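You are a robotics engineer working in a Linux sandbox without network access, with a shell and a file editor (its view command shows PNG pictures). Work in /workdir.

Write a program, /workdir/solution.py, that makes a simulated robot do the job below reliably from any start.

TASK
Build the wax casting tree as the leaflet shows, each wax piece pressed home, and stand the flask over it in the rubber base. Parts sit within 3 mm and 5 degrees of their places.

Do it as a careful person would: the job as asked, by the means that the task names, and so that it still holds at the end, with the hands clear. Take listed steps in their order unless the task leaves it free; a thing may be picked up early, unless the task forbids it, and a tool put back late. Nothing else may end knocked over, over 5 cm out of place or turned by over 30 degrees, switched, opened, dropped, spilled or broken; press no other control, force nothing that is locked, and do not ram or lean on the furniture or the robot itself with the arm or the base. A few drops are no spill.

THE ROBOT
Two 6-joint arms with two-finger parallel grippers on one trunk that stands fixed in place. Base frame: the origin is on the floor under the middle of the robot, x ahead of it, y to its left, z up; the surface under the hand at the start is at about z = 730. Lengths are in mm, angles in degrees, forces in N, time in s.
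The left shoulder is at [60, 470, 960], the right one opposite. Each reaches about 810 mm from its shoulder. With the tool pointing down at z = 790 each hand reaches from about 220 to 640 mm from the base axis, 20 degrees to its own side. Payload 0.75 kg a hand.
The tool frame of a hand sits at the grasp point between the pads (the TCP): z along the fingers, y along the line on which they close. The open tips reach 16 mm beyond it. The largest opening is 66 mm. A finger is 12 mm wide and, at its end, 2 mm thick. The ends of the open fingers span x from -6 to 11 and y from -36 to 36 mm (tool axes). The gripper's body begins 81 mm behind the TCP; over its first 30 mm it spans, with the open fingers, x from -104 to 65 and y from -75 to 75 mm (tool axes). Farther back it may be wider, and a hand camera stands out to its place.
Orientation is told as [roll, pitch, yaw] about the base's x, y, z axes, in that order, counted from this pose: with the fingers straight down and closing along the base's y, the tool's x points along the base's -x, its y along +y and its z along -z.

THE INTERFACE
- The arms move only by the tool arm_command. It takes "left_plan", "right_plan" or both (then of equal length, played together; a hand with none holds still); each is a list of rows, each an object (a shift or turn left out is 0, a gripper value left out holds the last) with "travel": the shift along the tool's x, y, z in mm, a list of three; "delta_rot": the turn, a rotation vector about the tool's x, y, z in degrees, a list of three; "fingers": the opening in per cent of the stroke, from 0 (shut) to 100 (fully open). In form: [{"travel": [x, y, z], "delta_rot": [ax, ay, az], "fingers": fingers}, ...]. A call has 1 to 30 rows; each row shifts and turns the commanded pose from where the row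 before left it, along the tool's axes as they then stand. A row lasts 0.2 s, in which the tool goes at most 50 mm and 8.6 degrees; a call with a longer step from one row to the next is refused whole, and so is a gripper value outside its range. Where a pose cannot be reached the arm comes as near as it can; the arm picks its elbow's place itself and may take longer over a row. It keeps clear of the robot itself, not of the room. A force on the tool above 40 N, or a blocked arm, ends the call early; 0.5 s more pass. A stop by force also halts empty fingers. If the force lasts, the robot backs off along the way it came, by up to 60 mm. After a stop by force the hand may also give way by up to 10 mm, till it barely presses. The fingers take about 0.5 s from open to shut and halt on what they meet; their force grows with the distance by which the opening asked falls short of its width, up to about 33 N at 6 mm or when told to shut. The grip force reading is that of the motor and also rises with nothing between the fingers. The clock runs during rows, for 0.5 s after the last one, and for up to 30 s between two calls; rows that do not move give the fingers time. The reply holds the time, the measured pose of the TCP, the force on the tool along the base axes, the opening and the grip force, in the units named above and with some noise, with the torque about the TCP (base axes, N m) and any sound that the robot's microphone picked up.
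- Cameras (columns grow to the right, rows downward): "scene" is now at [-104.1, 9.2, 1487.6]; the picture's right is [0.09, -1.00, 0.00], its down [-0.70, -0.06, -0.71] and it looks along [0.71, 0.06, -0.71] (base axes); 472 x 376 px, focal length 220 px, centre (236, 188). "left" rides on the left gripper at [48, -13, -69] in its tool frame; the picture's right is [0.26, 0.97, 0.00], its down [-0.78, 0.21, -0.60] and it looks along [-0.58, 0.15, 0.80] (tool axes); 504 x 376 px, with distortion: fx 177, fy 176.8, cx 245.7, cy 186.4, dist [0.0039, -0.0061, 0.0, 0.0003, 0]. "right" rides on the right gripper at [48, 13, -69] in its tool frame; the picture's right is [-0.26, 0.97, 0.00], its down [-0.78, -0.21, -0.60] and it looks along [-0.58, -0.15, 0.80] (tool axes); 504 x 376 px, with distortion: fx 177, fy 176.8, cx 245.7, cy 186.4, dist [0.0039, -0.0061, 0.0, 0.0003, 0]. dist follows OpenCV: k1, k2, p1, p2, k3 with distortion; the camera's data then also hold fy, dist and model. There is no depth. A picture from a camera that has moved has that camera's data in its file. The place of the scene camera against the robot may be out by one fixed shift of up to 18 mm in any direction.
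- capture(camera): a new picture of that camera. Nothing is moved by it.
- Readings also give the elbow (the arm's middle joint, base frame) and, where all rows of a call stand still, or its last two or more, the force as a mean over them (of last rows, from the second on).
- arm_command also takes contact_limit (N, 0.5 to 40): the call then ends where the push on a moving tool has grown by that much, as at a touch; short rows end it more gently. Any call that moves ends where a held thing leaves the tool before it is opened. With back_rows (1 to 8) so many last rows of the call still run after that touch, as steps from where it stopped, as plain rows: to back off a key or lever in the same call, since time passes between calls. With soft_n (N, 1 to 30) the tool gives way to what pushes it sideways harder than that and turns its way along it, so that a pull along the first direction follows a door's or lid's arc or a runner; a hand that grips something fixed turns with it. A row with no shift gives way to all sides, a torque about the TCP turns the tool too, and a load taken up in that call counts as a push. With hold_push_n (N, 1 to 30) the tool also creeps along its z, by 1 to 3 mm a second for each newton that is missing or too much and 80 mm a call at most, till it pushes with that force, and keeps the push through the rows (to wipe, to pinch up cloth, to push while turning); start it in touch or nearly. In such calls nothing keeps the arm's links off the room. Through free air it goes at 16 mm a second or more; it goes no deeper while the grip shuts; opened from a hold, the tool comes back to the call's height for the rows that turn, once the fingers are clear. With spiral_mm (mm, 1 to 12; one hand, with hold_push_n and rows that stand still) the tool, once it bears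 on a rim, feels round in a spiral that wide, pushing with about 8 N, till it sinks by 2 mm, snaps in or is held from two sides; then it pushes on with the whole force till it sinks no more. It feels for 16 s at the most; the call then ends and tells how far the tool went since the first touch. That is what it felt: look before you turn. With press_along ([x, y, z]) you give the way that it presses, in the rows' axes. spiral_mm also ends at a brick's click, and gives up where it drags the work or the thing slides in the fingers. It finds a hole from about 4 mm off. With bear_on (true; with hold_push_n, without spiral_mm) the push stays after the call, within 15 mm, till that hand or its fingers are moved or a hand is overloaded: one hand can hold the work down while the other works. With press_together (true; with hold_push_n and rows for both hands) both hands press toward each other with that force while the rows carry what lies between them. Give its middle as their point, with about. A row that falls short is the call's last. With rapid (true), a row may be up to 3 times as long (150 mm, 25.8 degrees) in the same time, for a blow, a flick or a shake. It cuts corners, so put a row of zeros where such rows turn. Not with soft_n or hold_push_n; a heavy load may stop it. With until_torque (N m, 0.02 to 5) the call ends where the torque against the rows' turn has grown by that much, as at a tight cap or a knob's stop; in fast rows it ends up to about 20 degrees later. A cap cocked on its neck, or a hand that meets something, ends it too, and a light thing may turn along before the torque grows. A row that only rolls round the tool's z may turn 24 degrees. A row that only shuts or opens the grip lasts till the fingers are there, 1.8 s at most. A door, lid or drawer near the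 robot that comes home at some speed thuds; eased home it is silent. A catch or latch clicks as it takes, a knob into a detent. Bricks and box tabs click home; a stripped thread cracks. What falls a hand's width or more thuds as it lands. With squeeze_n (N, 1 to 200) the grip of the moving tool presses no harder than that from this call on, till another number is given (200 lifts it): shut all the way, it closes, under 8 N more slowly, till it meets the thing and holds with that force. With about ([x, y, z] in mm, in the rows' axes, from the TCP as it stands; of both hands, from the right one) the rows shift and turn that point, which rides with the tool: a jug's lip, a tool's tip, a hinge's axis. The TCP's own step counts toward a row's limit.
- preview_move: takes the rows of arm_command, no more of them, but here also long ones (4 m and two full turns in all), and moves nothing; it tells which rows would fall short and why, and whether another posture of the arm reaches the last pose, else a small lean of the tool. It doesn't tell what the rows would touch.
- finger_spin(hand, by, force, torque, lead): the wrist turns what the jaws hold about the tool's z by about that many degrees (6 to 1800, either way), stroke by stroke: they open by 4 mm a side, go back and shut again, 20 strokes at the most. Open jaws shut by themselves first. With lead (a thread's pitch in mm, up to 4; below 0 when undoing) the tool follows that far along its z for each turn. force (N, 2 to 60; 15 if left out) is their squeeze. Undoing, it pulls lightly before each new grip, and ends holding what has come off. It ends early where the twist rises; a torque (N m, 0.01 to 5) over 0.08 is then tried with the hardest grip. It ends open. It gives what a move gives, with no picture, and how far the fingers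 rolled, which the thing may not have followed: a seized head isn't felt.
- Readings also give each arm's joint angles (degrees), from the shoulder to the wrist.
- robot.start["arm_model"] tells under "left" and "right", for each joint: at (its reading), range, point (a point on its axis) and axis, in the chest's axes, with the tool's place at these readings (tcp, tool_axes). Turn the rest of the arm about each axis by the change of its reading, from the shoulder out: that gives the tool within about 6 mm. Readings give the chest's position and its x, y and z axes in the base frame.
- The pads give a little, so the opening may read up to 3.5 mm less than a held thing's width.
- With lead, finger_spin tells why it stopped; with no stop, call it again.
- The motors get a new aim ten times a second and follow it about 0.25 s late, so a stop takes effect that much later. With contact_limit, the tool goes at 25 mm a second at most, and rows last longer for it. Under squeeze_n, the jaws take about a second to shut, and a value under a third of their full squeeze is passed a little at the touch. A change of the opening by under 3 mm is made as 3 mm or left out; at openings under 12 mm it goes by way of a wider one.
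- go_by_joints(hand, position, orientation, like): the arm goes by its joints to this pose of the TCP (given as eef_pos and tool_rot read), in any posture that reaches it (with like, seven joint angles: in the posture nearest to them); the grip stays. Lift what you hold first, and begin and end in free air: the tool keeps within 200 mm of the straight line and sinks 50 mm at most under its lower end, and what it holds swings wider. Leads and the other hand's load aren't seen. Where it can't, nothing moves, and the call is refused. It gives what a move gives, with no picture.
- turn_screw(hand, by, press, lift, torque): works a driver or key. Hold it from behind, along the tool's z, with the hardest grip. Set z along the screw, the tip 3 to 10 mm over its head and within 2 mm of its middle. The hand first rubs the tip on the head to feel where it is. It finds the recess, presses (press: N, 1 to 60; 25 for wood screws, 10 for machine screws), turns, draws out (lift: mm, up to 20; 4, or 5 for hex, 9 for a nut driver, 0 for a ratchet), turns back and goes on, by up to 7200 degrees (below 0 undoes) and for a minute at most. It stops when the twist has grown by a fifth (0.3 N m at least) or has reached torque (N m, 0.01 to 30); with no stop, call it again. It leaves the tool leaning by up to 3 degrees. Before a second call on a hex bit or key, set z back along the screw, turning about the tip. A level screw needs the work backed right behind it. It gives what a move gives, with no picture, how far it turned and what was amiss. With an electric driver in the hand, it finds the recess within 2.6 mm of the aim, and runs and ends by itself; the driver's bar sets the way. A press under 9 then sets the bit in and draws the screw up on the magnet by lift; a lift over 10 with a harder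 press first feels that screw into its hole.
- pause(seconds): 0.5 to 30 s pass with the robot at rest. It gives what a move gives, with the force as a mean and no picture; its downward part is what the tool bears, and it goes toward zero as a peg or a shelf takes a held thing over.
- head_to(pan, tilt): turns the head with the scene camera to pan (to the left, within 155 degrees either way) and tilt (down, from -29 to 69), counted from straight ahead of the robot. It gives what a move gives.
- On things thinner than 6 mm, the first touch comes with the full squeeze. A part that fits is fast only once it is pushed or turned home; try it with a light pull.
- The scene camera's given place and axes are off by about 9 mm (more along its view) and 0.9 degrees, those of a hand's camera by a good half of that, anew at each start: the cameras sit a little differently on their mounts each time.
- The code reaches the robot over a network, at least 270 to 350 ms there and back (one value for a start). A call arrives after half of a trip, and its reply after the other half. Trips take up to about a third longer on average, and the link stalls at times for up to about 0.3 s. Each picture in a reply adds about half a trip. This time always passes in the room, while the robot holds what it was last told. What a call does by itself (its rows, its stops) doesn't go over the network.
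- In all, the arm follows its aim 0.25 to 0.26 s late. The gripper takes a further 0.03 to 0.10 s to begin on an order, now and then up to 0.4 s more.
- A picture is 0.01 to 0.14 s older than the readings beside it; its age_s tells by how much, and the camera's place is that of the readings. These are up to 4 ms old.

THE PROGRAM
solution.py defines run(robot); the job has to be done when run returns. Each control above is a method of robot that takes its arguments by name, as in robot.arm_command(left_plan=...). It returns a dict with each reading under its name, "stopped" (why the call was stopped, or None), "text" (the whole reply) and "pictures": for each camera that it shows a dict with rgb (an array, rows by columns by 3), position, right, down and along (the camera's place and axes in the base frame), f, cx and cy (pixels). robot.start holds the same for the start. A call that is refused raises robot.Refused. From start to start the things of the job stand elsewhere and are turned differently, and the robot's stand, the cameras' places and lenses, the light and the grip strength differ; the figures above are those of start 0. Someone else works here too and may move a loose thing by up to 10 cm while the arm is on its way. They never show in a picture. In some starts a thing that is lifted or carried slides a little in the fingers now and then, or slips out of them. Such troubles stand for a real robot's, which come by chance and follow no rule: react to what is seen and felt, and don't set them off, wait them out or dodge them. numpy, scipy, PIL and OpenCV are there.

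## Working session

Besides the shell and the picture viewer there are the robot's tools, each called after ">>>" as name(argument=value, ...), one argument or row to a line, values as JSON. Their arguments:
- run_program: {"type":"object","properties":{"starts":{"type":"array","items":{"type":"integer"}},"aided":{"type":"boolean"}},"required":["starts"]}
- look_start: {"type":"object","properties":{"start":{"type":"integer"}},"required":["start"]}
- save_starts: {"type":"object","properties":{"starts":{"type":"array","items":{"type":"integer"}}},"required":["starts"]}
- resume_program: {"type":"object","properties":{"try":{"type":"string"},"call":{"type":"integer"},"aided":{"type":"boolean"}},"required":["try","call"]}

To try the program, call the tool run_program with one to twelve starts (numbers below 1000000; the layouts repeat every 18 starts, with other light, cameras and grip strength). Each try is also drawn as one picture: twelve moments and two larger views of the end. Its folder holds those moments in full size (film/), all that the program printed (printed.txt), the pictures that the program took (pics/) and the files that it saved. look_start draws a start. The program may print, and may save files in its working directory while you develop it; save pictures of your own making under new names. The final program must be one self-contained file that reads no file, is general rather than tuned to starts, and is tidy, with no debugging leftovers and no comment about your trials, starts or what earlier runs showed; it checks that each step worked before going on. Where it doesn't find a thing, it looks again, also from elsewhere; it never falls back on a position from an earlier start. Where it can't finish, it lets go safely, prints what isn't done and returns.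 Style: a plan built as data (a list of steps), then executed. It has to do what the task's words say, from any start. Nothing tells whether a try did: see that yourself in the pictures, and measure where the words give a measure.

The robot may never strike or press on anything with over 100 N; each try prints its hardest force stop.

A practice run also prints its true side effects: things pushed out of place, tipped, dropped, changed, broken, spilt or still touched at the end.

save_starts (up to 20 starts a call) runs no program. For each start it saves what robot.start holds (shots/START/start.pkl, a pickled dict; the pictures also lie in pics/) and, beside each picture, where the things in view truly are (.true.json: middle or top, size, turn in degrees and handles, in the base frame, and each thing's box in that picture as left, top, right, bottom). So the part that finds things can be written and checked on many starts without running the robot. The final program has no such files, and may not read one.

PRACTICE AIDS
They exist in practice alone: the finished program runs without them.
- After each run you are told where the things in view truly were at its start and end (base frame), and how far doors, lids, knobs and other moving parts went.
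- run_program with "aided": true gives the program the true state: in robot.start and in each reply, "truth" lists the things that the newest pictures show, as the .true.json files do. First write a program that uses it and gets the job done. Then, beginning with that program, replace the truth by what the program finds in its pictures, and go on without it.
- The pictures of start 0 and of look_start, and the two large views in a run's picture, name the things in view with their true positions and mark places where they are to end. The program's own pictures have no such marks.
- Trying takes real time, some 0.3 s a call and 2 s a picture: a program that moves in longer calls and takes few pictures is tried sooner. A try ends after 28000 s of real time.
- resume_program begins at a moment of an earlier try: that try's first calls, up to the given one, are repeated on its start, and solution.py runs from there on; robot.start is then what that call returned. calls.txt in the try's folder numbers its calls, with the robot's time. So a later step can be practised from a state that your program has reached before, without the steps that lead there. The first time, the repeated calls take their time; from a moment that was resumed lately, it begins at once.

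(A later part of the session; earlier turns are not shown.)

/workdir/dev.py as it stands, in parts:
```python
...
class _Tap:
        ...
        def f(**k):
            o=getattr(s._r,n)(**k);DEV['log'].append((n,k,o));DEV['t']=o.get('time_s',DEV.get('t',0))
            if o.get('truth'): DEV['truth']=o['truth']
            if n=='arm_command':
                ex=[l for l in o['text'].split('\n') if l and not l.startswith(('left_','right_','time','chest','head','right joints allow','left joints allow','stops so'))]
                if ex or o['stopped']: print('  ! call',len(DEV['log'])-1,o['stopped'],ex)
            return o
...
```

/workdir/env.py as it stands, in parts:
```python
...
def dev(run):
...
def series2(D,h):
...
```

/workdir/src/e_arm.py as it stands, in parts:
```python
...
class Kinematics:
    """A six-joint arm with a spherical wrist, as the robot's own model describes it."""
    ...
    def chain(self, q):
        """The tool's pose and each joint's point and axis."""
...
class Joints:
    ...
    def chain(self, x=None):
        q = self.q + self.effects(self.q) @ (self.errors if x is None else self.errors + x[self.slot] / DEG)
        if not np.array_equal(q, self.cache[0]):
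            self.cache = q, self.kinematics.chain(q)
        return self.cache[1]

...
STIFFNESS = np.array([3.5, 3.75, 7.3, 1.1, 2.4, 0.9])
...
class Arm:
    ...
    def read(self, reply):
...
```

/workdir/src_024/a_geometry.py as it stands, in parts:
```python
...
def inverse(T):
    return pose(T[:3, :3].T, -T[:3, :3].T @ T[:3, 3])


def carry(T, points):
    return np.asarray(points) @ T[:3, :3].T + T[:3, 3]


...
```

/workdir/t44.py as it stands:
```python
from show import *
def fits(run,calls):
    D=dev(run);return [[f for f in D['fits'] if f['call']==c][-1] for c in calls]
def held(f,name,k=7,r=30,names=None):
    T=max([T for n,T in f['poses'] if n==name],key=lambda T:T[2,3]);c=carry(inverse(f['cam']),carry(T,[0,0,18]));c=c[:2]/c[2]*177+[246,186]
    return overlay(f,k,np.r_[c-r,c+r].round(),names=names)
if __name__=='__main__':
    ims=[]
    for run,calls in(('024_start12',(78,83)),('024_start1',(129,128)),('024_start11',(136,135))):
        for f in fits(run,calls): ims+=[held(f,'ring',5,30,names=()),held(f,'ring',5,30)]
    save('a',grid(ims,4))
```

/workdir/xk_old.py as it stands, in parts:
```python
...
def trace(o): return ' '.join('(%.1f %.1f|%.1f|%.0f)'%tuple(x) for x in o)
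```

```bash
cd /workdir; ls runs | tail -12; cat runs/025_start1/trace.txt 2>/dev/null | cut -c1-230 | tail -90; cat t55.py t54.py t53.py
```

```text
022_start4
023_start12
024_start1
024_start11
024_start12
024_start26
024_start32
024_start7
025_start1
025_start12
025_start26
025_start32
[250 779s]   study [(249, 1, 8), (250, 1, 12)] sup 0.96/75 at [-1.7  2.7 27.5  1.  -0.2 -0.4] sd [0.18 0.15 0.13] slip [-0.9  0.1 -0.7  0.3 -0.8  0.2]
[253 790s]   study [(252, 1, 3), (253, 1, 6)] sup 0.96/75 at [-1.2  1.8 12.4  1.   0.1  0.5] sd [0.15 0.14 0.11] slip [-0.8  0.1 -0.7  0.3 -0.6  0.8]
[257 807s]   lower True (-1.2 1.8|12.4|3) (1.0 1.1|12.6|2) (1.7 0.4|12.0|2) (1.1 0.5|11.6|1) (-1.1 0.9|8.3|2)
[258 810s]   enter True 4~: (-0.0 0.2|1.1|7) []
[261 815s]   push 8: (0.2 0.0|0.9|7) 12: (0.3 -0.3|1.0|13) 16: (0.5 -0.1|0.3|17) ['snap']
[265 822s]   confirm leaf sup 0.97/137 moved [ 0.1 -0.3  0.  -0.   0.   1.3] sur 4
[265 822s]  released leaf at [-0.  -0.   0.  -0.  -0.   1.5] sup 0.97/137 base [-0.1 -0.9  0.1  0.   0.1 -1.3]
[265 822s] STASH
[265 822s] PICK left leaf at [-20.2 190.2   5.1] tilt 42 askew 0 to [17.7 17.7 31.5]  cpu 260
[267 832s]   confirm leaf sup 0.75/125 moved [-0.  -0.  -0.  -0.   0.   0.3] sur 6
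[269 839s]   confirm leaf sup 0.82/139 moved [-0.  -0.   0.   0.   0.1  0.2] sur 4
[271 846s]   confirm leaf sup 0.79/132 moved [ 0.  -0.  -0.   0.   0.1  0.1] sur 3
[274 855s]  shut: off [-0.7  0.4 -0.1  0.1 -0.3  0.3] gap 3.8 F [ 3. -3. -1.]
[276 858s]   study [(276, 1, 4)] sup 0.94/69 at [-44.  172.8 -51.7  -1.   -0.2   5.9] sd [0.56 1.35 0.66] slip [-0.3  0.1 -0.2  0.2 -1.4  0.7]
[276 858s]  held: gap 3.8 slip [-0.3  0.1 -0.2  0.2 -1.4  0.7] F [ 2. -0. -1.]
[278 870s]   observer True [-149.   15.   50.] own [-14.  93.  93.]
[280 870s]   study [(279, 1, 9), (280, 1, 5)] sup 0.97/29 at [-1.2  1.2 30.1  0.4 -0.3 -0.2] sd [0.27 0.2  0.19] slip [-0.4  0.1 -0.9  0.4 -1.4  0.7]
[283 881s]   study [(282, 1, 5), (283, 1, 7)] sup 0.99/39 at [-1.3  0.3 14.  -0.2  0.   0.2] sd [0.19 0.17 0.15] slip [-0.7 -0.1 -0.7  0.5 -2.   0.8]
[287 896s]   lower True (-1.3 0.3|14.0|4) (-0.3 0.6|10.7|2) (0.3 -0.4|9.6|1) (0.4 -0.4|9.6|3) (0.3 -0.2|9.1|2)
[288 900s]   enter True 4~: (0.7 1.8|1.1|5) []
[290 903s]   push 8: (1.0 1.0|1.1|10) 12: (1.2 1.5|0.3|14) ['snap']
[294 910s]   confirm leaf sup 0.96/139 moved [-0.1  1.6 -0.  -0.1 -0.   4.4] sur 32
[294 910s]  released leaf at [-0.1 -0.   0.  -0.1 -0.   2.4] sup 0.96/139 base [0.5 0.2 0.1 0.  0.1 0.2]
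[294 910s] STASH
[294 910s] PICK left leaf at [-20.3 140.    5. ] tilt 42 askew 0 to [-17.7  17.7  31.5]  cpu 294
[296 919s]   confirm leaf sup 0.81/132 moved [-0.  -0.   0.  -0.   0.   0.4] sur 3
[298 926s]   confirm leaf sup 0.86/136 moved [ 0. -0.  0.  0.  0.  0.] sur 3
[300 933s]   confirm leaf sup 0.90/139 moved [-0.  -0.   0.   0.   0.1  0.2] sur 6
[302 941s]  shut: off [ 0.4 -0.3 -0.3  0.3 -0.1 -0.1] gap 3.7 F [ 3. -1.  0.]
[304 944s]   study [(304, 1, 2)] sup 0.77/65 at [ -5.  120.5 -51.2  -2.5   0.2   4.6] sd [0.42 1.34 0.63] slip [ 0.5  0.   0.2 -0.  -2.4  0.6]
[304 944s]  held: gap 3.7 slip [ 0.5  0.   0.2 -0.  -2.4  0.6] F [ 2. -2. -2.]
[308 969s]   observer True [-107.  -57.   45.] own [-14.  93.  95.]
[310 969s]   study [(309, 1, 13), (310, 1, 4)] sup 0.95/31 at [-0.8  1.8 32.1  2.7  0.1 -0.2] sd [0.23 0.19 0.13] slip [ 0.3  0.   0.2 -0.3 -0.1  0.4]
[313 981s]   study [(312, 1, 9), (313, 1, 3)] sup 0.89/41 at [-0.3  0.6 15.9 -0.2  0.  -0.8] sd [0.17 0.15 0.12] slip [ 0.4 -0.   0.3 -0.4 -0.6 -0.3]
[317 997s]   lower True (-0.3 0.6|15.9|4) (-0.6 0.9|13.4|2) (-0.0 0.5|9.6|2) (0.7 -0.3|9.9|3) (0.2 -0.2|8.5|3)
[319 1004s]   enter True 4~: (-1.0 0.2|5.8|2) 4~: (-0.2 -0.5|1.5|7) []
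[321 1008s]   push 8: (-0.2 -0.4|1.1|10) 12: (-0.6 -0.3|0.4|13) ['snap']
[325 1014s]   confirm leaf sup 0.74/118 moved [-0.5  0.1  0.1  0.1  0.2  2.9] sur 14
[325 1014s]  released leaf at [-0.  -0.1  0.1  0.1  0.2  3.6] sup 0.74/118 base [-0.3  0.7  0.1  0.   0.1 -0.8]
[325 1014s] STASH
[325 1014s] === step 7 press the fan into the top cpu 334
[325 1014s] PICK left fan at [ 69.8 189.9   6. ] tilt 37 askew 0 to [ 0.   0.  44.5]  cpu 334
[327 1023s]   confirm fan sup 0.84/132 moved [-0.1  0.   0.1  0.1 -0.   0.7] sur 8
[329 1029s]   confirm fan sup 0.90/139 moved [-0.   0.   0.   0.   0.   0.3] sur 2
[331 1036s]   confirm fan sup 0.90/131 moved [-0.   0.   0.   0.   0.   0.2] sur 2
[334 1044s]  shut: off [-0.7  0.2 -0.4  0.1 -0.5  0.6] gap 3.6 F [ 6. -3.  1.]
[336 1047s]   study [(336, 1, 2)] sup 0.93/72 at [ 65.4 190.9 -62.7  -1.8   0.9   5.4] sd [0.53 1.35 0.72] slip [-0.2 -0.1 -1.1 -0.2 -1.1  0.4]
[336 1047s]  held: gap 3.6 slip [-0.2 -0.1 -1.1 -0.2 -1.1  0.4] F [ 1. -0. -2.]
[338 1061s]   observer True [-136.  -34.   58.] own [-15.  88. 105.]
[340 1061s]   study [(339, 1, 6), (340, 1, 11)] sup 0.96/77 at [-0.8 -0.  33.8  0.  -0.   0.9] sd [0.21 0.17 0.14] slip [-0.4 -0.2 -0.8 -0.3 -1.2  1.2]
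[343 1074s]   study [(342, 1, 4), (343, 1, 8)] sup 0.92/76 at [ 0.2 -0.3 16.3 -0.3 -0.1  1.1] sd [0.18 0.18 0.14] slip [-0.3 -0.3 -0.6 -0.2 -1.6  2.2]
[348 1090s]   lower True (0.2 -0.3|16.3|4) (0.6 0.7|13.4|2) (0.3 0.6|11.8|0) (0.8 -0.0|10.1|0) (0.6 -0.1|10.0|2) (0.9 -0.2|8.6|3)
[349 1094s]   enter True 4~: (0.3 -0.0|1.6|8) []
[351 1097s]   push 8: (0.1 -0.1|1.5|6) 12: (0.1 0.3|0.6|13) ['snap']
[355 1104s]   confirm fan sup 0.89/198 moved [-0.1 -0.1 -0.  -0.1 -0.6  3.3] sur 10
[355 1104s]  released fan at [-0.2  0.  -0.  -0.1 -0.5  3.6] sup 0.89/198 base [-0.3  0.6  0.1  0.   0.1 -0.8]
[355 1104s] STASH
[355 1104s] === step 8 leave the tree square to the board cpu 368
[355 1104s] STASH
[355 1104s] === step 9 stand the flask in the base cpu 368
[355 1104s] STASH
[355 1104s] PICK right flask at [  41.5 -157.6    0.5] tilt 20 askew 0 to [ 0.  0. 10.]  cpu 368
[358 1121s]   confirm flask sup 0.64/109 moved [ 0.  -0.  -0.1 -0.  -0.  -0. ] sur 12
[360 1127s]   confirm flask sup 0.60/138 moved [-0.  0. -0. -0.  0. -0.] sur 14
[362 1133s]   confirm flask sup 0.51/170 moved [ 0.  0. -0. -0. -0. -0.] sur 9
[365 1144s]  shut: off [-0.7  0.5 -0.4  0.1  0.4 -0.1] gap 2.2 F [-1. -0. -0.]
[367 1147s]   study [(367, 0, 8), (367, 1, 10), (367, 1, 5)] sup 0.52/132 at [152.7  39.2   6.5  -2.4   2.4 -49.8] sd [0.29 0.24 0.28] slip [-0.1  0.  -1.3  3.4 -1.2 -1.7]
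[367 1147s]  held: gap 2.2 slip [-0.1  0.  -1.3  3.4 -1.2 -1.7] F [-0. -0. -5.]
[371 1182s]   observer True [-179.    6.   50.] own [-74. -61. 337.]
[373 1182s]   study [(372, 0, 17), (373, 1, 2), (372, 0, 17), (373, 1, 1)] sup 0.51/205 at [  3.6  -3.7 137.3  -1.1  -0.9   0.7] sd [0.28 0.33 0.44] slip [-0.8  0.2 -1.1  4.  -1.2 -0.8]
[376 1203s]   study [(375, 0, 17), (376, 1, 1), (375, 0, 16), (376, 1, 0)] sup 0.51/208 at [  1.   -1.1 105.8  -0.3  -0.3   0.4] sd [0.3  0.31 0.42] slip [-0.9  0.1 -1.8  4.  -1.2 -0.4]
[379 1222s]   study [(378, 1, 19), (379, 1, 5)] sup 0.53/226 at [ 1.6 -3.8 66.6 -0.6 -0.8  0.1] sd [0.18 0.25 0.25] slip [-1.1  0.1 -1.6  3.9 -1.4 -0.2]
[382 1240s]   study [(381, 1, 9), (382, 1, 4)] sup 0.64/242 at [ 4.  -3.6 10.  -0.5 -0.5 -0.8] sd [0.12 0.19 0.14] slip [-0.8  0.2 -1.5  3.8 -2.4 -0.9]
[382 1240s]   lower False (4.0 -3.6|10.0|1)
[385 1258s]   study [(384, 1, 2), (385, 1, 8)] sup 0.61/241 at [ 3.9 -3.2  9.3 -0.4 -0.6 -0.7] sd [0.16 0.23 0.15] slip [-0.7  0.2 -1.6  3.8 -2.2 -1.3]
[388 1278s]   study [(387, 1, 2), (388, 1, 9)] sup 0.62/250 at [ 5.5 -4.7 11.7 -0.3 -0.5 -0.1] sd [0.14 0.21 0.14] slip [-0.6  0.2 -1.8  3.3 -3.4 -1.2]
[391 1294s]   study [(390, 1, 4), (391, 1, 5)] sup 0.65/234 at [ 4.3 -5.2  9.3 -1.3 -0.8 -0.3] sd [0.13 0.19 0.14] slip [-0.6  0.2 -1.9  3.7 -3.4 -1.4]
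[391 1294s]   lower False (4.3 -5.2|9.3|-2)
[394 1308s]   study [(393, 1, 1), (394, 1, 6)] sup 0.62/238 at [ 3.5 -4.3  8.9 -1.1 -0.6 -0.5] sd [0.16 0.22 0.16] slip [-0.4  0.1 -1.9  3.3 -3.7 -1.4]
[397 1326s]   study [(396, 1, 1), (397, 1, 13)] sup 0.57/237 at [ 5.4 -6.5 13.4 -1.4 -0.9  0.1] sd [0.15 0.23 0.15] slip [-0.4  0.1 -2.   3.  -4.3 -1.2]
[400 1344s]   study [(399, 1, 1), (400, 1, 2)] sup 0.66/229 at [ 3.1 -3.5 13.  -0.7 -0.4 -0.4] sd [0.14 0.2  0.14] slip [-0.5  0.2 -1.9  3.  -4.6 -1.3]
[407 1368s]   lower True (3.1 -3.5|13.0|-4) (0.7 -2.7|12.3|-2) (0.6 -1.1|10.7|-1) (0.8 -0.8|10.6|-5) (0.6 -0.6|10.9|-5) (0.4 -0.6|11.0|-4) (0.3 -0.4|11.0|-4) (0.6 -0.4|8.5|-0)
[408 1371s]   enter False 4~: (2.3 -3.3|-1.8|1) []
[411 1373s]   study [(410, 1, 3), (411, 1, 5)] sup 0.60/194 at [ 1.4 -1.  -1.7  0.7 -0.3 -0.3] sd [0.17 0.25 0.17] slip [-0.6  0.3 -2.2  1.8 -5.8 -1.2]
[415 1394s]   confirm flask sup 0.43/180 moved [ 0.3 -0.2 -0.   0.4  0.3  1.3] sur 5
[415 1394s]  released flask at [ -0.1  -0.2  -0.    0.6  -0.1 -89.4] sup 0.43/180 base [-1.2 -0.9  0.1  0.   0.1 -1. ]
[415 1394s] STASH
[415 1394s] === step 10 take the hands clear cpu 553
[415 1394s] STASH
[415 1394s]   TROUBLE the left arm finds no free way
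from t44 import *
def yaws(run):
    D=dev(run);last=None;row=[]
    for f in D['fits']:
        F=[T for n,T in f['poses'] if n=='finger']
        for h in range(0,len(F)-1,2):
            tip=(F[h][:3,3]+F[h+1][:3,3])/2;gap=np.linalg.norm(F[h][:3,3]-F[h+1][:3,3])
            for k,(n,T) in enumerate(f['poses']):
                if n in RACKS and np.linalg.norm(carry(T,[0,0,35])-tip)<16 and gap<30:
                    tr=[t for t in D['log'][f['call']][2].get('truth',[]) if n in t['name'] and np.linalg.norm(t['centre']-carry(T,SHAPES[n].middle))<13]
                    if not tr or (row and row[-1][0]==f['call']): continue
                    if last!=k and row: print(nm,' '.join(r[1] for r in row));row=[]
                    last=k;nm=n;tool=wrap(np.degrees(np.arctan2(F[h][1,1],F[h][0,1])),180)
                    row.append((f['call'],'%s(t%.0f T%.0f e%.0f)'%('o' if gap>8 else '',tool,wrap(tr[0]['yaw']+90,180),wrap(heading(T),180))))
    print(nm,' '.join(r[1] for r in row))
if __name__=='__main__':
    for r in sys.argv[1:]: print(r);yaws(r)
from t44 import *
def cmp(run,name,lo,hi,near):
    D=dev(run)
    for f in D['fits']:
        if lo<=f['call']<=hi:
            tr=[t for t in D['log'][f['call']][2].get('truth',[]) if name in t['name']]
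            k=near;T=[T for n,T in f['poses'] if n==name][k];c=carry(T,SHAPES[name].middle)
            if not tr: continue
            t=min(tr,key=lambda t:np.linalg.norm(t['centre']-c));F=[T for n,T in f['poses'] if n=='finger'][0]
            print(f['call'],f['note'],list(D['log'][f['call']][2]['pictures']),'est yaw %.1f'%wrap(heading(T),180),'board %.1f'%heading(f['poses'][0][1]),'tool %.1f'%wrap(np.degrees(np.arctan2(F[1,1],F[0,1])),180),'true',t.get('yaw'),t.get('tilt'),(c-t['centre']).round(1))
if __name__=='__main__':
    cmp('025_start12','leaf',170,244,0)
from t47 import *
def flask(R,w,H,hr,z0):
    return Shape((STEEL,tube(R-w,R,0,H)),(SHADE,tube(R-w-.1,R-w+.1,0,H-.1)+[post(0,0,0,.1,R-w)]),(HOLE,[carry(spin(a),rod([R,0,z+z0],[R+.15,0,z+z0],hr,sides=10)) for a,z in FLASK_HOLES]))
def mk(col):
    def make(pw,rt,top,cr,ct,ch,R,ar,az,collar=None,cz=None):
        cups=[R*unit(np.array(c,float)) for c in (RED_CUPS if col==RED else GREEN_CUPS)];low=ct-ch
        trunk=[post(0,0,PEG,top,rt)]+([post(0,0,cz,top,collar)] if collar else [])
        return Shape((col,[box((-pw,pw),(-pw,pw),(0,PEG)),*trunk]),(col,[post(x,y,low,ct,cr) for x,y in cups]),(col,[rod([0,0,low-az],[x,y,low+.5],ar,sides=8) for x,y in cups]),(HOLE,[(square_hole if col==RED else round_hole)(0,0,top)]+[round_hole(x,y,ct) for x,y in cups]))
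    return make
if sys.argv[1]=='f':
    C=collect(['024_start26','024_start32','024_start12'],'flask',230);C.sort(key=lambda c:c['d']);print(len(C))
    calibrate(C[:24],flask,[44.5,1.8,140,5,0],'R w H hr z0',rounds=3,sig=(2,.5))
else:
    C=collect(RUNS,'red',150);C=[c for c in C if c['f']['note']=='study' and c['f']['call']<60 or c['f']['note']=='inspect'];print(len(C))
    calibrate(C[:30],mk(RED),[2.7,5.9,45.5,5.1,29.2,12.3,27,2.3,4.9,6.95,34],'pw rt top cr ct ch R ar az collar cz',rounds=3)
    C=collect(RUNS,'green',150);print(len(C))
    calibrate(C[:30],mk(GREEN),[2.7,5.9,53.5,5.1,40.3,12.3,25.03,2.3,4.9],'pw rt top cr ct ch R ar az',rounds=3)
```

View /workdir/start0/pics/000_scene.png

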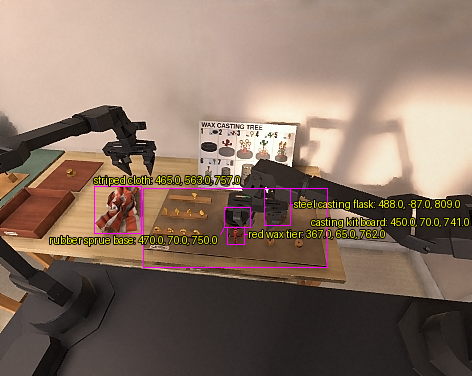

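```bash
cd /workdir; export OMP_NUM_THREADS=1 OPENBLAS_NUM_THREADS=1; cat runs/025_start1/printed.txt | cut -c1-400 | tail -20; cat > t56.py <<'E'
from env import *
for run,h,lo,hi in (('025_start1','right',362,412),('025_start26',None,0,999),('025_start32',None,0,999)):
    D=dev(run)
    if h is None:
        tr=open(f'runs/{run}/trace.txt').read().split('\n');l=[x for x in tr if 'PICK' in x and 'flask' in x][-1];h=l.split('PICK ')[1].split()[0];lo=int(l[1:].split()[0])
    S=D['log'][0][2];K=Kinematics(S['arm_model'][h],np.array(S['chest position']));s=series2(D,h)
    fl={f['call']:[T for n,T in f['poses'] if n=='flask'][0] for f in D['fits'] if any(n=='flask' for n,T in f['poses'])}
    fi={f['call']:[T for n,T in f['poses'] if n=='finger'][0 if h=='left' else 2] for f in D['fits'] if sum(n=='finger' for n,T in f['poses'])==4}
    print(run,h)
    for k,i in enumerate(s['i']):
        if lo<=i<=min(hi,lo+45) and h+'_plan' in D['log'][i][1]:
            c=min([c for c in fl if c>=i] or [max(fl)]);T,P,A=K.chain(s['q'][k]);cm=carry(T@inverse(fi[c])@fl[c],[0,0,70])
            lev=np.cross(A,cm-P)[:,2]/1000
            print(i,'gap %.0f'%D['log'][i][2][h+'_finger_gap'],'z %.0f'%T[2,3],'c-q',(s['c'][k]-s['q'][k]).round(2),'lev/K',(lev/STIFFNESS*4.5).round(2),'tau/K',(-s['tau'][k]/STIFFNESS).round(2))
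E
python3 t56.py
```

```text
Done: press the red tier into the base.
Done: bring the cups within reach.
  ! call 88 None ['heard: snap']
  ! call 114 None ['heard: snap']
  ! call 145 None ['heard: snap']
  ! call 173 None ['heard: snap']
Done: press the rings into the red cups.
  ! call 202 None ['heard: snap']
Done: press the green tier into the red one.
  ! call 232 None ['heard: snap']
  ! call 261 None ['heard: snap']
  ! call 290 None ['heard: snap']
  ! call 321 None ['heard: snap']
Done: press the leaves into the green cups.
  ! call 351 None ['heard: snap']
Done: press the fan into the top.
Done: leave the tree square to the board.
  ! call 370 None ["left hand out of reach, approached as far as the arm can: row 7 (row 7: the arm would meet the robot's body; short by 12.0 mm and 1.0 degrees)"]
Done: stand the flask in the base.
Giving up: the left arm finds no free way. Not done: take the hands clear.
025_start1 right
363 gap 28 z 879 c-q [-0.12 -0.25 -0.46 -0.26  0.09 -0.28] lev/K [ 0.   -0.55 -0.19 -0.2  -0.09 -0.07] tau/K [-0.1  -0.15 -0.22  0.09  0.11  0.09]
364 gap 28 z 880 c-q [-0.13 -0.25 -0.25 -0.29  0.01 -0.16] lev/K [ 0.   -0.55 -0.19 -0.2  -0.09 -0.07] tau/K [-0.02 -0.13 -0.23  0.07  0.12  0.05]
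365 gap 2 z 881 c-q [-0.04 -0.21 -0.26 -0.3   0.07 -0.07] lev/K [ 0.   -0.55 -0.19 -0.2  -0.1  -0.07] tau/K [ 0.01 -0.07 -0.06 -0.02 -0.08 -0.03]
366 gap 2 z 899 c-q [ 0.03 -0.54 -0.54 -0.55  0.37 -0.12] lev/K [ 0.   -0.55 -0.2  -0.21 -0.09 -0.07] tau/K [ 0.03 -0.53 -0.18 -0.24  0.   -0.16]
368 gap 2 z 1029 c-q [-0.06 -0.21 -0.55 -0.05 -0.09 -0.39] lev/K [ 0.   -0.63 -0.23 -0.12 -0.13 -0.06] tau/K [-0.04 -0.29 -0.27 -0.2  -0.02 -0.02]
374 gap 2 z 998 c-q [ 0.04  0.03 -0.3  -0.19  0.15 -0.28] lev/K [ 0.   -0.63 -0.23 -0.13 -0.14 -0.07] tau/K [-0.04 -0.17 -0.06 -0.05 -0.11 -0.01]
377 gap 2 z 958 c-q [-0.18 -0.55 -0.29 -0.11  0.02 -0.33] lev/K [ 0.   -0.63 -0.22 -0.13 -0.13 -0.06] tau/K [-0.01 -0.53 -0.21 -0.05 -0.15  0.01]
380 gap 2 z 902 c-q [-0.23  0.28  0.34  0.28 -0.55 -0.72] lev/K [ 0.   -0.63 -0.21 -0.12 -0.13 -0.06] tau/K [-0.    0.    0.04 -0.17 -0.12 -0.05]
383 gap 2 z 901 c-q [-0.15  0.27  0.05  0.11  0.24 -0.43] lev/K [ 0.   -0.63 -0.21 -0.12 -0.13 -0.06] tau/K [ 0.02  0.2   0.23 -0.11 -0.16 -0.02]
386 gap 2 z 903 c-q [-0.08 -0.63 -0.24  0.03  0.15 -0.12] lev/K [ 0.   -0.63 -0.21 -0.12 -0.12 -0.06] tau/K [-0.01 -0.66 -0.15 -0.22  0.06 -0.04]
389 gap 2 z 902 c-q [-0.18  0.53 -0.72  0.15  0.23 -0.45] lev/K [ 0.   -0.63 -0.21 -0.12 -0.12 -0.05] tau/K [-0.04  0.32 -0.29 -0.02  0.02 -0.03]
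392 gap 2 z 901 c-q [-0.07  0.    0.23 -0.03 -0.09 -0.33] lev/K [ 0.   -0.63 -0.21 -0.11 -0.12 -0.05] tau/K [-0.04  0.27  0.11 -0.16  0.18 -0.02]
395 gap 2 z 906 c-q [-0.07 -0.62 -0.19 -0.12  0.    0.  ] lev/K [ 0.   -0.63 -0.21 -0.11 -0.11 -0.05] tau/K [-0.14 -0.66 -0.14 -0.25 -0.02 -0.06]
398 gap 2 z 905 c-q [ 0.13 -1.6   0.04 -0.09 -0.16 -0.13] lev/K [ 0.   -0.63 -0.21 -0.12 -0.11 -0.05] tau/K [ 0.06 -1.03 -0.07 -0.2  -0.16 -0.08]
401 gap 2 z 904 c-q [-0.13 -0.81  0.03 -0.01 -0.27 -0.4 ] lev/K [ 0.   -0.63 -0.21 -0.13 -0.12 -0.06] tau/K [-0.09 -0.66  0.01 -0.05 -0.14  0.02]
402 gap 2 z 902 c-q [-0.14 -0.6  -0.02  0.03 -0.08 -0.37] lev/K [ 0.   -0.63 -0.21 -0.12 -0.13 -0.06] tau/K [-0.07 -0.54  0.01 -0.1  -0.17 -0.08]
403 gap 2 z 902 c-q [-0.11 -0.33 -0.46  0.04  0.1  -0.43] lev/K [ 0.   -0.63 -0.21 -0.13 -0.13 -0.06] tau/K [-0.04 -0.34 -0.28 -0.08  0.07 -0.01]
404 gap 2 z 902 c-q [-0.   -0.23 -0.4   0.01 -0.07 -0.32] lev/K [ 0.   -0.63 -0.21 -0.13 -0.13 -0.06] tau/K [ 0.01 -0.26 -0.3  -0.09  0.02 -0.05]
405 gap 2 z 903 c-q [ 0.   -0.22 -0.38  0.01 -0.09 -0.32] lev/K [ 0.   -0.63 -0.21 -0.13 -0.13 -0.06] tau/K [-0.01 -0.35 -0.23 -0.15 -0.09 -0.03]
406 gap 2 z 902 c-q [ 0.05 -0.3  -0.37 -0.04 -0.03 -0.14] lev/K [ 0.   -0.63 -0.21 -0.12 -0.13 -0.06] tau/K [ 0.09 -0.29 -0.25 -0.1   0.02 -0.01]
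407 gap 2 z 900 c-q [ 0.02 -0.61  0.31  0.04 -0.27 -0.24] lev/K [ 0.   -0.63 -0.21 -0.13 -0.13 -0.06] tau/K [-0.01 -0.4   0.05 -0.08 -0.15  0.04]
025_start26 right
25 gap 28 z 948 c-q [ 0.39 -0.15 -0.28 -0.83 -0.02  0.86] lev/K [ 0.   -0.55 -0.2   0.28 -0.05 -0.06] tau/K [-0.01  0.03 -0.01 -0.04 -0.02 -0.02]
27 gap 28 z 897 c-q [ 0.17 -0.24 -0.1  -0.77 -0.05  0.39] lev/K [ 0.   -0.55 -0.19  0.25 -0.04 -0.06] tau/K [ 0.03 -0.12  0.1  -0.01 -0.17  0.02]
29 gap 28 z 879 c-q [ 0.06 -0.42  0.01 -0.83 -0.13  0.38] lev/K [ 0.   -0.55 -0.18  0.24 -0.04 -0.06] tau/K [ 0.02 -0.12  0.15 -0.08 -0.14 -0.09]
31 gap 28 z 881 c-q [ 0.02 -0.56 -0.56 -0.81  0.23  0.66] lev/K [ 0.   -0.56 -0.19  0.25 -0.05 -0.07] tau/K [-0.07 -0.25 -0.2  -0.06  0.12 -0.02]
32 gap 3 z 881 c-q [ 0.04 -0.55 -0.44 -0.66  0.09  0.66] lev/K [ 0.   -0.56 -0.19  0.24 -0.05 -0.07] tau/K [-0.06  0.15 -0.09 -0.11  0.14  0.01]
33 gap 3 z 900 c-q [ 0.1  -0.97 -0.1  -0.27 -0.07  0.04] lev/K [ 0.   -0.56 -0.19  0.25 -0.05 -0.07] tau/K [ 0.01 -0.83 -0.06  0.01 -0.22 -0.04]
35 gap 3 z 1020 c-q [ 0.09 -1.48  0.48 -0.19 -0.63 -0.09] lev/K [ 0.   -0.72 -0.23 -0.13 -0.14 -0.07] tau/K [ 0.06 -0.68 -0.07 -0.22 -0.15 -0.05]
39 gap 3 z 985 c-q [ 0.14 -1.26 -0.16 -0.32 -0.37 -0.14] lev/K [ 0.   -0.72 -0.23 -0.12 -0.14 -0.07] tau/K [-0.02 -0.66 -0.3  -0.18  0.12 -0.04]
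42 gap 3 z 953 c-q [ 0.09 -1.1   0.04 -0.09 -0.52 -0.07] lev/K [ 0.   -0.72 -0.23 -0.14 -0.14 -0.07] tau/K [ 0.06 -0.73 -0.04 -0.23 -0.11 -0.04]
45 gap 3 z 899 c-q [ 0.14 -0.09  0.57 -0.01 -0.44 -0.14] lev/K [ 0.   -0.72 -0.23 -0.15 -0.14 -0.07] tau/K [ 0.12  0.35  0.27 -0.09 -0.22 -0.  ]
48 gap 3 z 900 c-q [ 0.1  -0.07  0.02 -0.47 -0.32  0.02] lev/K [ 0.   -0.72 -0.23 -0.14 -0.14 -0.07] tau/K [-0.05  0.27 -0.16 -0.06  0.1  -0.06]
51 gap 3 z 904 c-q [ 0.02 -0.86 -0.19 -0.27 -0.52  0.07] lev/K [ 0.   -0.72 -0.22 -0.13 -0.13 -0.07] tau/K [-0.06 -0.53 -0.33 -0.1   0.07 -0.07]
54 gap 3 z 900 c-q [ 0.2  -2.42  0.39 -0.27 -0.73 -0.11] lev/K [ 0.   -0.72 -0.23 -0.15 -0.14 -0.07] tau/K [ 0.06 -1.28 -0.02 -0.09 -0.2  -0.05]
57 gap 3 z 900 c-q [ 0.1   0.03  0.03 -0.22 -0.33 -0.01] lev/K [ 0.   -0.72 -0.23 -0.14 -0.14 -0.07] tau/K [ 0.03  0.25 -0.23 -0.12  0.14 -0.01]
60 gap 3 z 904 c-q [ 0.05 -0.78 -0.15 -0.16 -0.18 -0.1 ] lev/K [ 0.   -0.72 -0.22 -0.14 -0.13 -0.07] tau/K [-0.08 -0.56 -0.17 -0.12 -0.17 -0.04]
63 gap 3 z 902 c-q [ 0.26 -2.19  0.51 -0.42 -0.72  0.04] lev/K [ 0.   -0.72 -0.23 -0.15 -0.14 -0.07] tau/K [ 0.12 -1.17 -0.03 -0.2  -0.18 -0.08]
66 gap 3 z 903 c-q [ 0.03 -1.36  0.18 -0.32 -0.71 -0.16] lev/K [ 0.   -0.72 -0.23 -0.15 -0.15 -0.07] tau/K [-0.1  -0.72 -0.17 -0.12 -0.16 -0.04]
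67 gap 3 z 901 c-q [ 0.09 -1.32  0.41 -0.41 -0.68 -0.07] lev/K [ 0.   -0.73 -0.23 -0.14 -0.15 -0.07] tau/K [-0.08 -0.7  -0.   -0.1  -0.16 -0.06]
68 gap 3 z 901 c-q [ 0.08 -1.02  0.18 -0.31 -0.63 -0.14] lev/K [ 0.   -0.73 -0.23 -0.15 -0.15 -0.07] tau/K [-0.   -0.55 -0.06 -0.11 -0.17 -0.04]
69 gap 3 z 889 c-q [ 0.45  0.36  0.64 -0.13 -0.37  0.21] lev/K [ 0.   -0.72 -0.23 -0.15 -0.14 -0.07] tau/K [ 0.24  0.83  0.06 -0.33  0.1   0.01]
025_start32 right
26 gap 28 z 951 c-q [ 0.37 -0.02  0.04 -1.05 -0.37  0.58] lev/K [ 0.   -0.53 -0.19  0.35 -0.02  0.1 ] tau/K [-0.02  0.08  0.14  0.06 -0.12  0.03]
28 gap 28 z 898 c-q [ 0.23 -0.13 -0.14 -0.85 -0.13  0.43] lev/K [ 0.   -0.53 -0.18  0.32 -0.02  0.1 ] tau/K [ 0.06  0.01  0.2   0.01 -0.    0.01]
30 gap 28 z 882 c-q [ 0.15 -0.28  0.05 -1.43 -0.26  1.02] lev/K [ 0.   -0.53 -0.17  0.31 -0.01  0.1 ] tau/K [-0.05  0.01  0.21  0.06 -0.1   0.07]
32 gap 28 z 881 c-q [ 0.16 -0.32 -0.7  -1.59  0.12  1.09] lev/K [ 0.   -0.54 -0.18  0.27 -0.03  0.07] tau/K [-0.05 -0.09 -0.19 -0.06  0.13 -0.05]
33 gap 28 z 882 c-q [ 0.4  -0.21 -0.72 -1.75  0.05  1.42] lev/K [ 0.   -0.54 -0.18  0.28 -0.03  0.08] tau/K [ 0.02 -0.01 -0.24 -0.05  0.12 -0.01]
34 gap 3 z 882 c-q [ 0.25 -0.2  -0.66 -1.24  0.04  1.08] lev/K [ 0.   -0.54 -0.18  0.27 -0.03  0.07] tau/K [-0.03  0.25 -0.11 -0.06  0.16 -0.01]
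35 gap 3 z 899 c-q [ 0.35 -0.78 -0.74 -0.97  0.    1.19] lev/K [ 0.   -0.53 -0.18  0.28 -0.02  0.07] tau/K [-0.01 -0.59 -0.29  0.01  0.15 -0.  ]
37 gap 3 z 1024 c-q [ 0.2  -0.39 -0.64 -0.34 -0.14  0.36] lev/K [ 0.   -0.68 -0.22  0.11 -0.12  0.06] tau/K [ 0.01 -0.32 -0.34  0.21 -0.02  0.04]
41 gap 3 z 985 c-q [ 0.11 -1.36  0.17 -0.1  -0.32  0.29] lev/K [ 0.   -0.68 -0.22  0.11 -0.12  0.06] tau/K [ 0.01 -0.97  0.    0.09 -0.12  0.  ]
44 gap 3 z 955 c-q [ 0.03 -0.61 -0.09 -0.16 -0.16  0.24] lev/K [ 0.   -0.67 -0.22  0.12 -0.13  0.07] tau/K [-0.05 -0.59  0.04  0.05  0.07  0.  ]
47 gap 3 z 899 c-q [-0.04  0.15  0.39 -0.31 -0.12  0.51] lev/K [ 0.   -0.67 -0.22  0.12 -0.13  0.07] tau/K [-0.    0.19  0.21  0.1  -0.24  0.06]
50 gap 3 z 899 c-q [ 0.09  0.32 -0.34 -0.18  0.2   0.39] lev/K [ 0.   -0.68 -0.22  0.11 -0.13  0.07] tau/K [ 0.06  0.39 -0.14  0.03  0.1  -0.02]
53 gap 3 z 903 c-q [ 0.06 -0.59 -0.31 -0.26 -0.07  0.45] lev/K [ 0.   -0.67 -0.22  0.11 -0.12  0.06] tau/K [-0.08 -0.68 -0.06  0.23 -0.17  0.11]
56 gap 3 z 900 c-q [ 0.26 -2.    0.13 -0.28 -0.27  0.48] lev/K [ 0.   -0.67 -0.22  0.11 -0.12  0.06] tau/K [ 0.09 -1.22  0.08  0.12 -0.17  0.06]
59 gap 3 z 900 c-q [ 0.08  0.57 -0.49 -0.48 -0.03  0.38] lev/K [ 0.   -0.67 -0.22  0.11 -0.12  0.06] tau/K [-0.02  0.11 -0.12  0.11  0.11 -0.  ]
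62 gap 3 z 903 c-q [ 0.08 -0.47 -0.39 -0.34 -0.19  0.34] lev/K [ 0.   -0.66 -0.21  0.1  -0.11  0.06] tau/K [ 0.04 -0.33 -0.42  0.05  0.1   0.01]
65 gap 3 z 906 c-q [-0.14 -1.69 -0.21 -0.12 -0.57  0.42] lev/K [ 0.   -0.67 -0.22  0.11 -0.12  0.06] tau/K [-0.06 -0.91 -0.36  0.21 -0.16  0.08]
68 gap 3 z 903 c-q [ 0.05 -1.77  0.81 -0.31 -0.81  0.41] lev/K [ 0.   -0.68 -0.22  0.15 -0.14  0.08] tau/K [ 0.12 -0.9   0.05  0.07 -0.17  0.04]
69 gap 3 z 899 c-q [-0.27 -1.62  0.54 -0.14 -0.63  0.01] lev/K [ 0.   -0.68 -0.22  0.15 -0.14  0.08] tau/K [-0.09 -0.93  0.05  0.11 -0.17 -0.01]
70 gap 3 z 888 c-q [ 0.12  0.73 -0.1  -0.85  0.38  0.79] lev/K [ 0.   -0.68 -0.22  0.16 -0.13  0.08] tau/K [-0.13  0.45  0.07  0.05  0.04  0.  ]
```

```bash
cd /workdir; export OMP_NUM_THREADS=1 OPENBLAS_NUM_THREADS=1; cat show.py tools.py t44.py t47.py
```

```text
from env import *
def overlay(f,k=1,box=None,names=None,flip=True,gamma=.8):
    im=(255*(f['rgb']/255)**gamma).astype(np.uint8);im=cv2.resize(im,None,fx=k,fy=k,interpolation=cv2.INTER_CUBIC)
    for n,P,w in f['pts']:
        if names is not None and n not in names: continue
        for p,x in zip(P,w): cv2.circle(im,tuple(np.round(((p+.5)*k-.5)*8).astype(int).tolist()),4 if k<2 else 6,(0,255,255) if x>.4 else (255,0,255),-1,cv2.LINE_AA,3)
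    if box is not None:
        im=np.pad(im,((600,600),(600,600),(0,0)));b=(np.array(box)*k+600).astype(int);im=im[b[1]:b[3],b[0]:b[2]]
    im=rot(im) if flip and f['rgb'].shape[1]>480 else np.ascontiguousarray(im)
    cv2.putText(im,'%s %s %s'%(f['call'],f['note'],'' if f['ok'] else 'FAIL'),(4,14),0,.45,(255,255,255))
    return im
def around(f,name,k=3,r=60,**kw):
    P=[p for n,p,w in f['pts'] if n==name];c=max(P,key=len).mean(0) if P else np.array([246,215])
    return overlay(f,k,np.r_[c-r,c+r].round(),**kw)
def summary(f): return '%s %s ok=%d t=%.2f sur=%.0f '%(f['call'],f['note'],f['ok'],f['t'],f['sur'])+' '.join('%s:%.2f/%d'%s for s in f['sup'])
import pickle, json, numpy as np, cv2
from PIL import Image
def load(s): return pickle.load(open(f'/workdir/shots/{s}/start.pkl','rb'))
def truth(s):
    return json.load(open(f'/workdir/shots/{s}/pics/000_scene.true.json'))['things']
def up(im,k,box=None):
    if box: im=im[box[1]:box[3],box[0]:box[2]]
    return cv2.resize(im,None,fx=k,fy=k,interpolation=cv2.INTER_CUBIC)
def save(name,im): Image.fromarray(im).save('/workdir/v/'+name+'.png')
def rot(im): return np.ascontiguousarray(im[::-1,::-1])
def rd(p): return np.array(Image.open(p).convert('RGB'))
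def grid(ims,n):
    h=max(i.shape[0] for i in ims); w=max(i.shape[1] for i in ims)
    ims=[np.pad(i,((0,h-i.shape[0]),(0,w-i.shape[1]),(0,0))) for i in ims]
    while len(ims)%n: ims.append(np.zeros_like(ims[0]))
    return np.vstack([np.hstack(ims[i:i+n]) for i in range(0,len(ims),n)])
def plot(series,w=500,h=260,title='',line=True):
    im=np.full((h,w,3),255,np.uint8)
    X=np.concatenate([s[0] for s in series]);Y=np.concatenate([s[1] for s in series])
    x0,x1,y0,y1=X.min(),X.max()+1e-9,Y.min(),Y.max()+1e-9
    f=lambda x,y:(int(45+(x-x0)/(x1-x0)*(w-55)),int(h-20-(y-y0)/(y1-y0)*(h-40)))
    for y in np.linspace(y0,y1,5):
        cv2.line(im,f(x0,y),f(x1,y),(225,225,225));cv2.putText(im,'%.2f'%y,(0,f(x0,y)[1]),0,.38,(0,0,0))
    for x in np.linspace(x0,x1,5): cv2.putText(im,'%.1f'%x,(f(x,y0)[0]-15,h-5),0,.38,(0,0,0))
    for s,c in zip(series,[(220,0,0),(0,0,220),(0,150,0),(200,0,200),(0,160,160),(160,120,0)]*5):
        P=[f(x,y) for x,y in zip(*s)]
        for p in P: cv2.circle(im,p,2,c,-1)
        if line:
            for a,b in zip(P,P[1:]): cv2.line(im,a,b,c)
    cv2.putText(im,title,(50,12),0,.45,(0,0,0))
    return im
from show import *
def fits(run,calls):
    D=dev(run);return [[f for f in D['fits'] if f['call']==c][-1] for c in calls]
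def held(f,name,k=7,r=30,names=None):
    T=max([T for n,T in f['poses'] if n==name],key=lambda T:T[2,3]);c=carry(inverse(f['cam']),carry(T,[0,0,18]));c=c[:2]/c[2]*177+[246,186]
    return overlay(f,k,np.r_[c-r,c+r].round(),names=names)
if __name__=='__main__':
    ims=[]
    for run,calls in(('024_start12',(78,83)),('024_start1',(129,128)),('024_start11',(136,135))):
        for f in fits(run,calls): ims+=[held(f,'ring',5,30,names=()),held(f,'ring',5,30)]
    save('a',grid(ims,4))
from t45 import *
from scipy.spatial import cKDTree
def calibrate(C,make,th,names,rounds=4,sig=(.6,1.5),prior=1.0):
    th=np.array(th,float);th0=th.copy();n=len(th)
    for it in range(rounds):
        sh=make(*th);alt=[make(*(th+.12*e)) for e in np.eye(n)];H=np.eye(n+1)/prior**2;g=np.r_[th0-th,0]/prior**2;used=0;ss=[]
        for c in C:
            r=residuals(c,sh,sig=sig)
            if r is None or (r['w']*(abs(r['epx'])<1)).mean()<.45: continue
            used+=1;v=c['v'];T=inverse(v.camera.world())@c['T2'];o=Outline(None,r['p'],r['n'],r['con']);P,m,S=v.linearize(o,T);eye=inverse(T)[:3,3]
            def dist(s):
                p,nn,_=s.outline(eye,.3/177);Q=v.pixels(carry(T,p));N=unit(v.pixels(carry(T,p+.05*nn))-Q)
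                j=cKDTree(np.c_[Q,2*N]).query(np.c_[P,2*m])[1];return np.clip(((Q[j]-P)*m).sum(1),-.5,.5)
            d0=dist(sh);Js=np.c_[np.array([(dist(s)-d0)/.12 for s in alt]).T,np.ones(len(P))];Jp=np.einsum('ni,nij->nj',m,S)@(adjoint(shift(*sh.middle))*spread(*sig))
            e=r['epx'];w=r['w']/(1+(e/.8)**2)**2/.5**2;ss.append(np.average(e**2,weights=w))
            A=Jp.T@(Jp*w[:,None])+np.eye(6);Bm=Js.T@(Jp*w[:,None]);K=Bm@np.linalg.inv(A)
            H+=Js.T@(Js*w[:,None])-K@Bm.T;g+=Js.T@(w*e)-K@(Jp.T@(w*e))
        H[n,n]+=1/.03**2;x=np.linalg.solve(H,g);th+=x[:n];sd=np.sqrt(np.diag(np.linalg.inv(H)))
    print(used,'views rms %.3f swell %.2f'%(np.sqrt(np.mean(ss)),x[n]),' '.join('%s=%.2f(%.2f)'%z for z in zip(names.split(),th,sd)),flush=True);return th
def stem(z0,r0,rp,rc,rt): return [np.vstack([post(0,0,z0,z0+1.2,r0,rp,12),post(0,0,z0+1.2,PEG,rp,sides=12)]),post(0,0,PEG,14,rc,rt,sides=12)]
def ring(z0,r0,rp,rc,rt,cz,ri,ro,w,dw):
    return Shape((YELLOW,stem(z0,r0,rp,rc,rt)+loft([np.array([[s*sh*(w+dw*z),r*y,cz+r*z] for s in(-1,1) for r,sh in((ri,.7),((ri+ro)/2,1),(ro,.65))]) for y,z in circle(1,20)])))
if __name__=='__main__':
    C=collect(RUNS,'ring',150);held=[c for c in C if c['T'][2,3]>c['f']['poses'][0][1][2,3]+46 and c['f']['note']=='study']
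    rest=[c for c in C if not any(c is x for x in held) and abs(unit(carry(inverse(c['T']),c['f']['cam'][:3,3]))[0])>.5]
    print(len(held),len(rest));calibrate(held+rest[:50],ring,[0,1.5,2,3.6,1.7,25,9.3,11.05,2.85,.85],'z0 r0 rp rc rt cz ri ro w dw')
```

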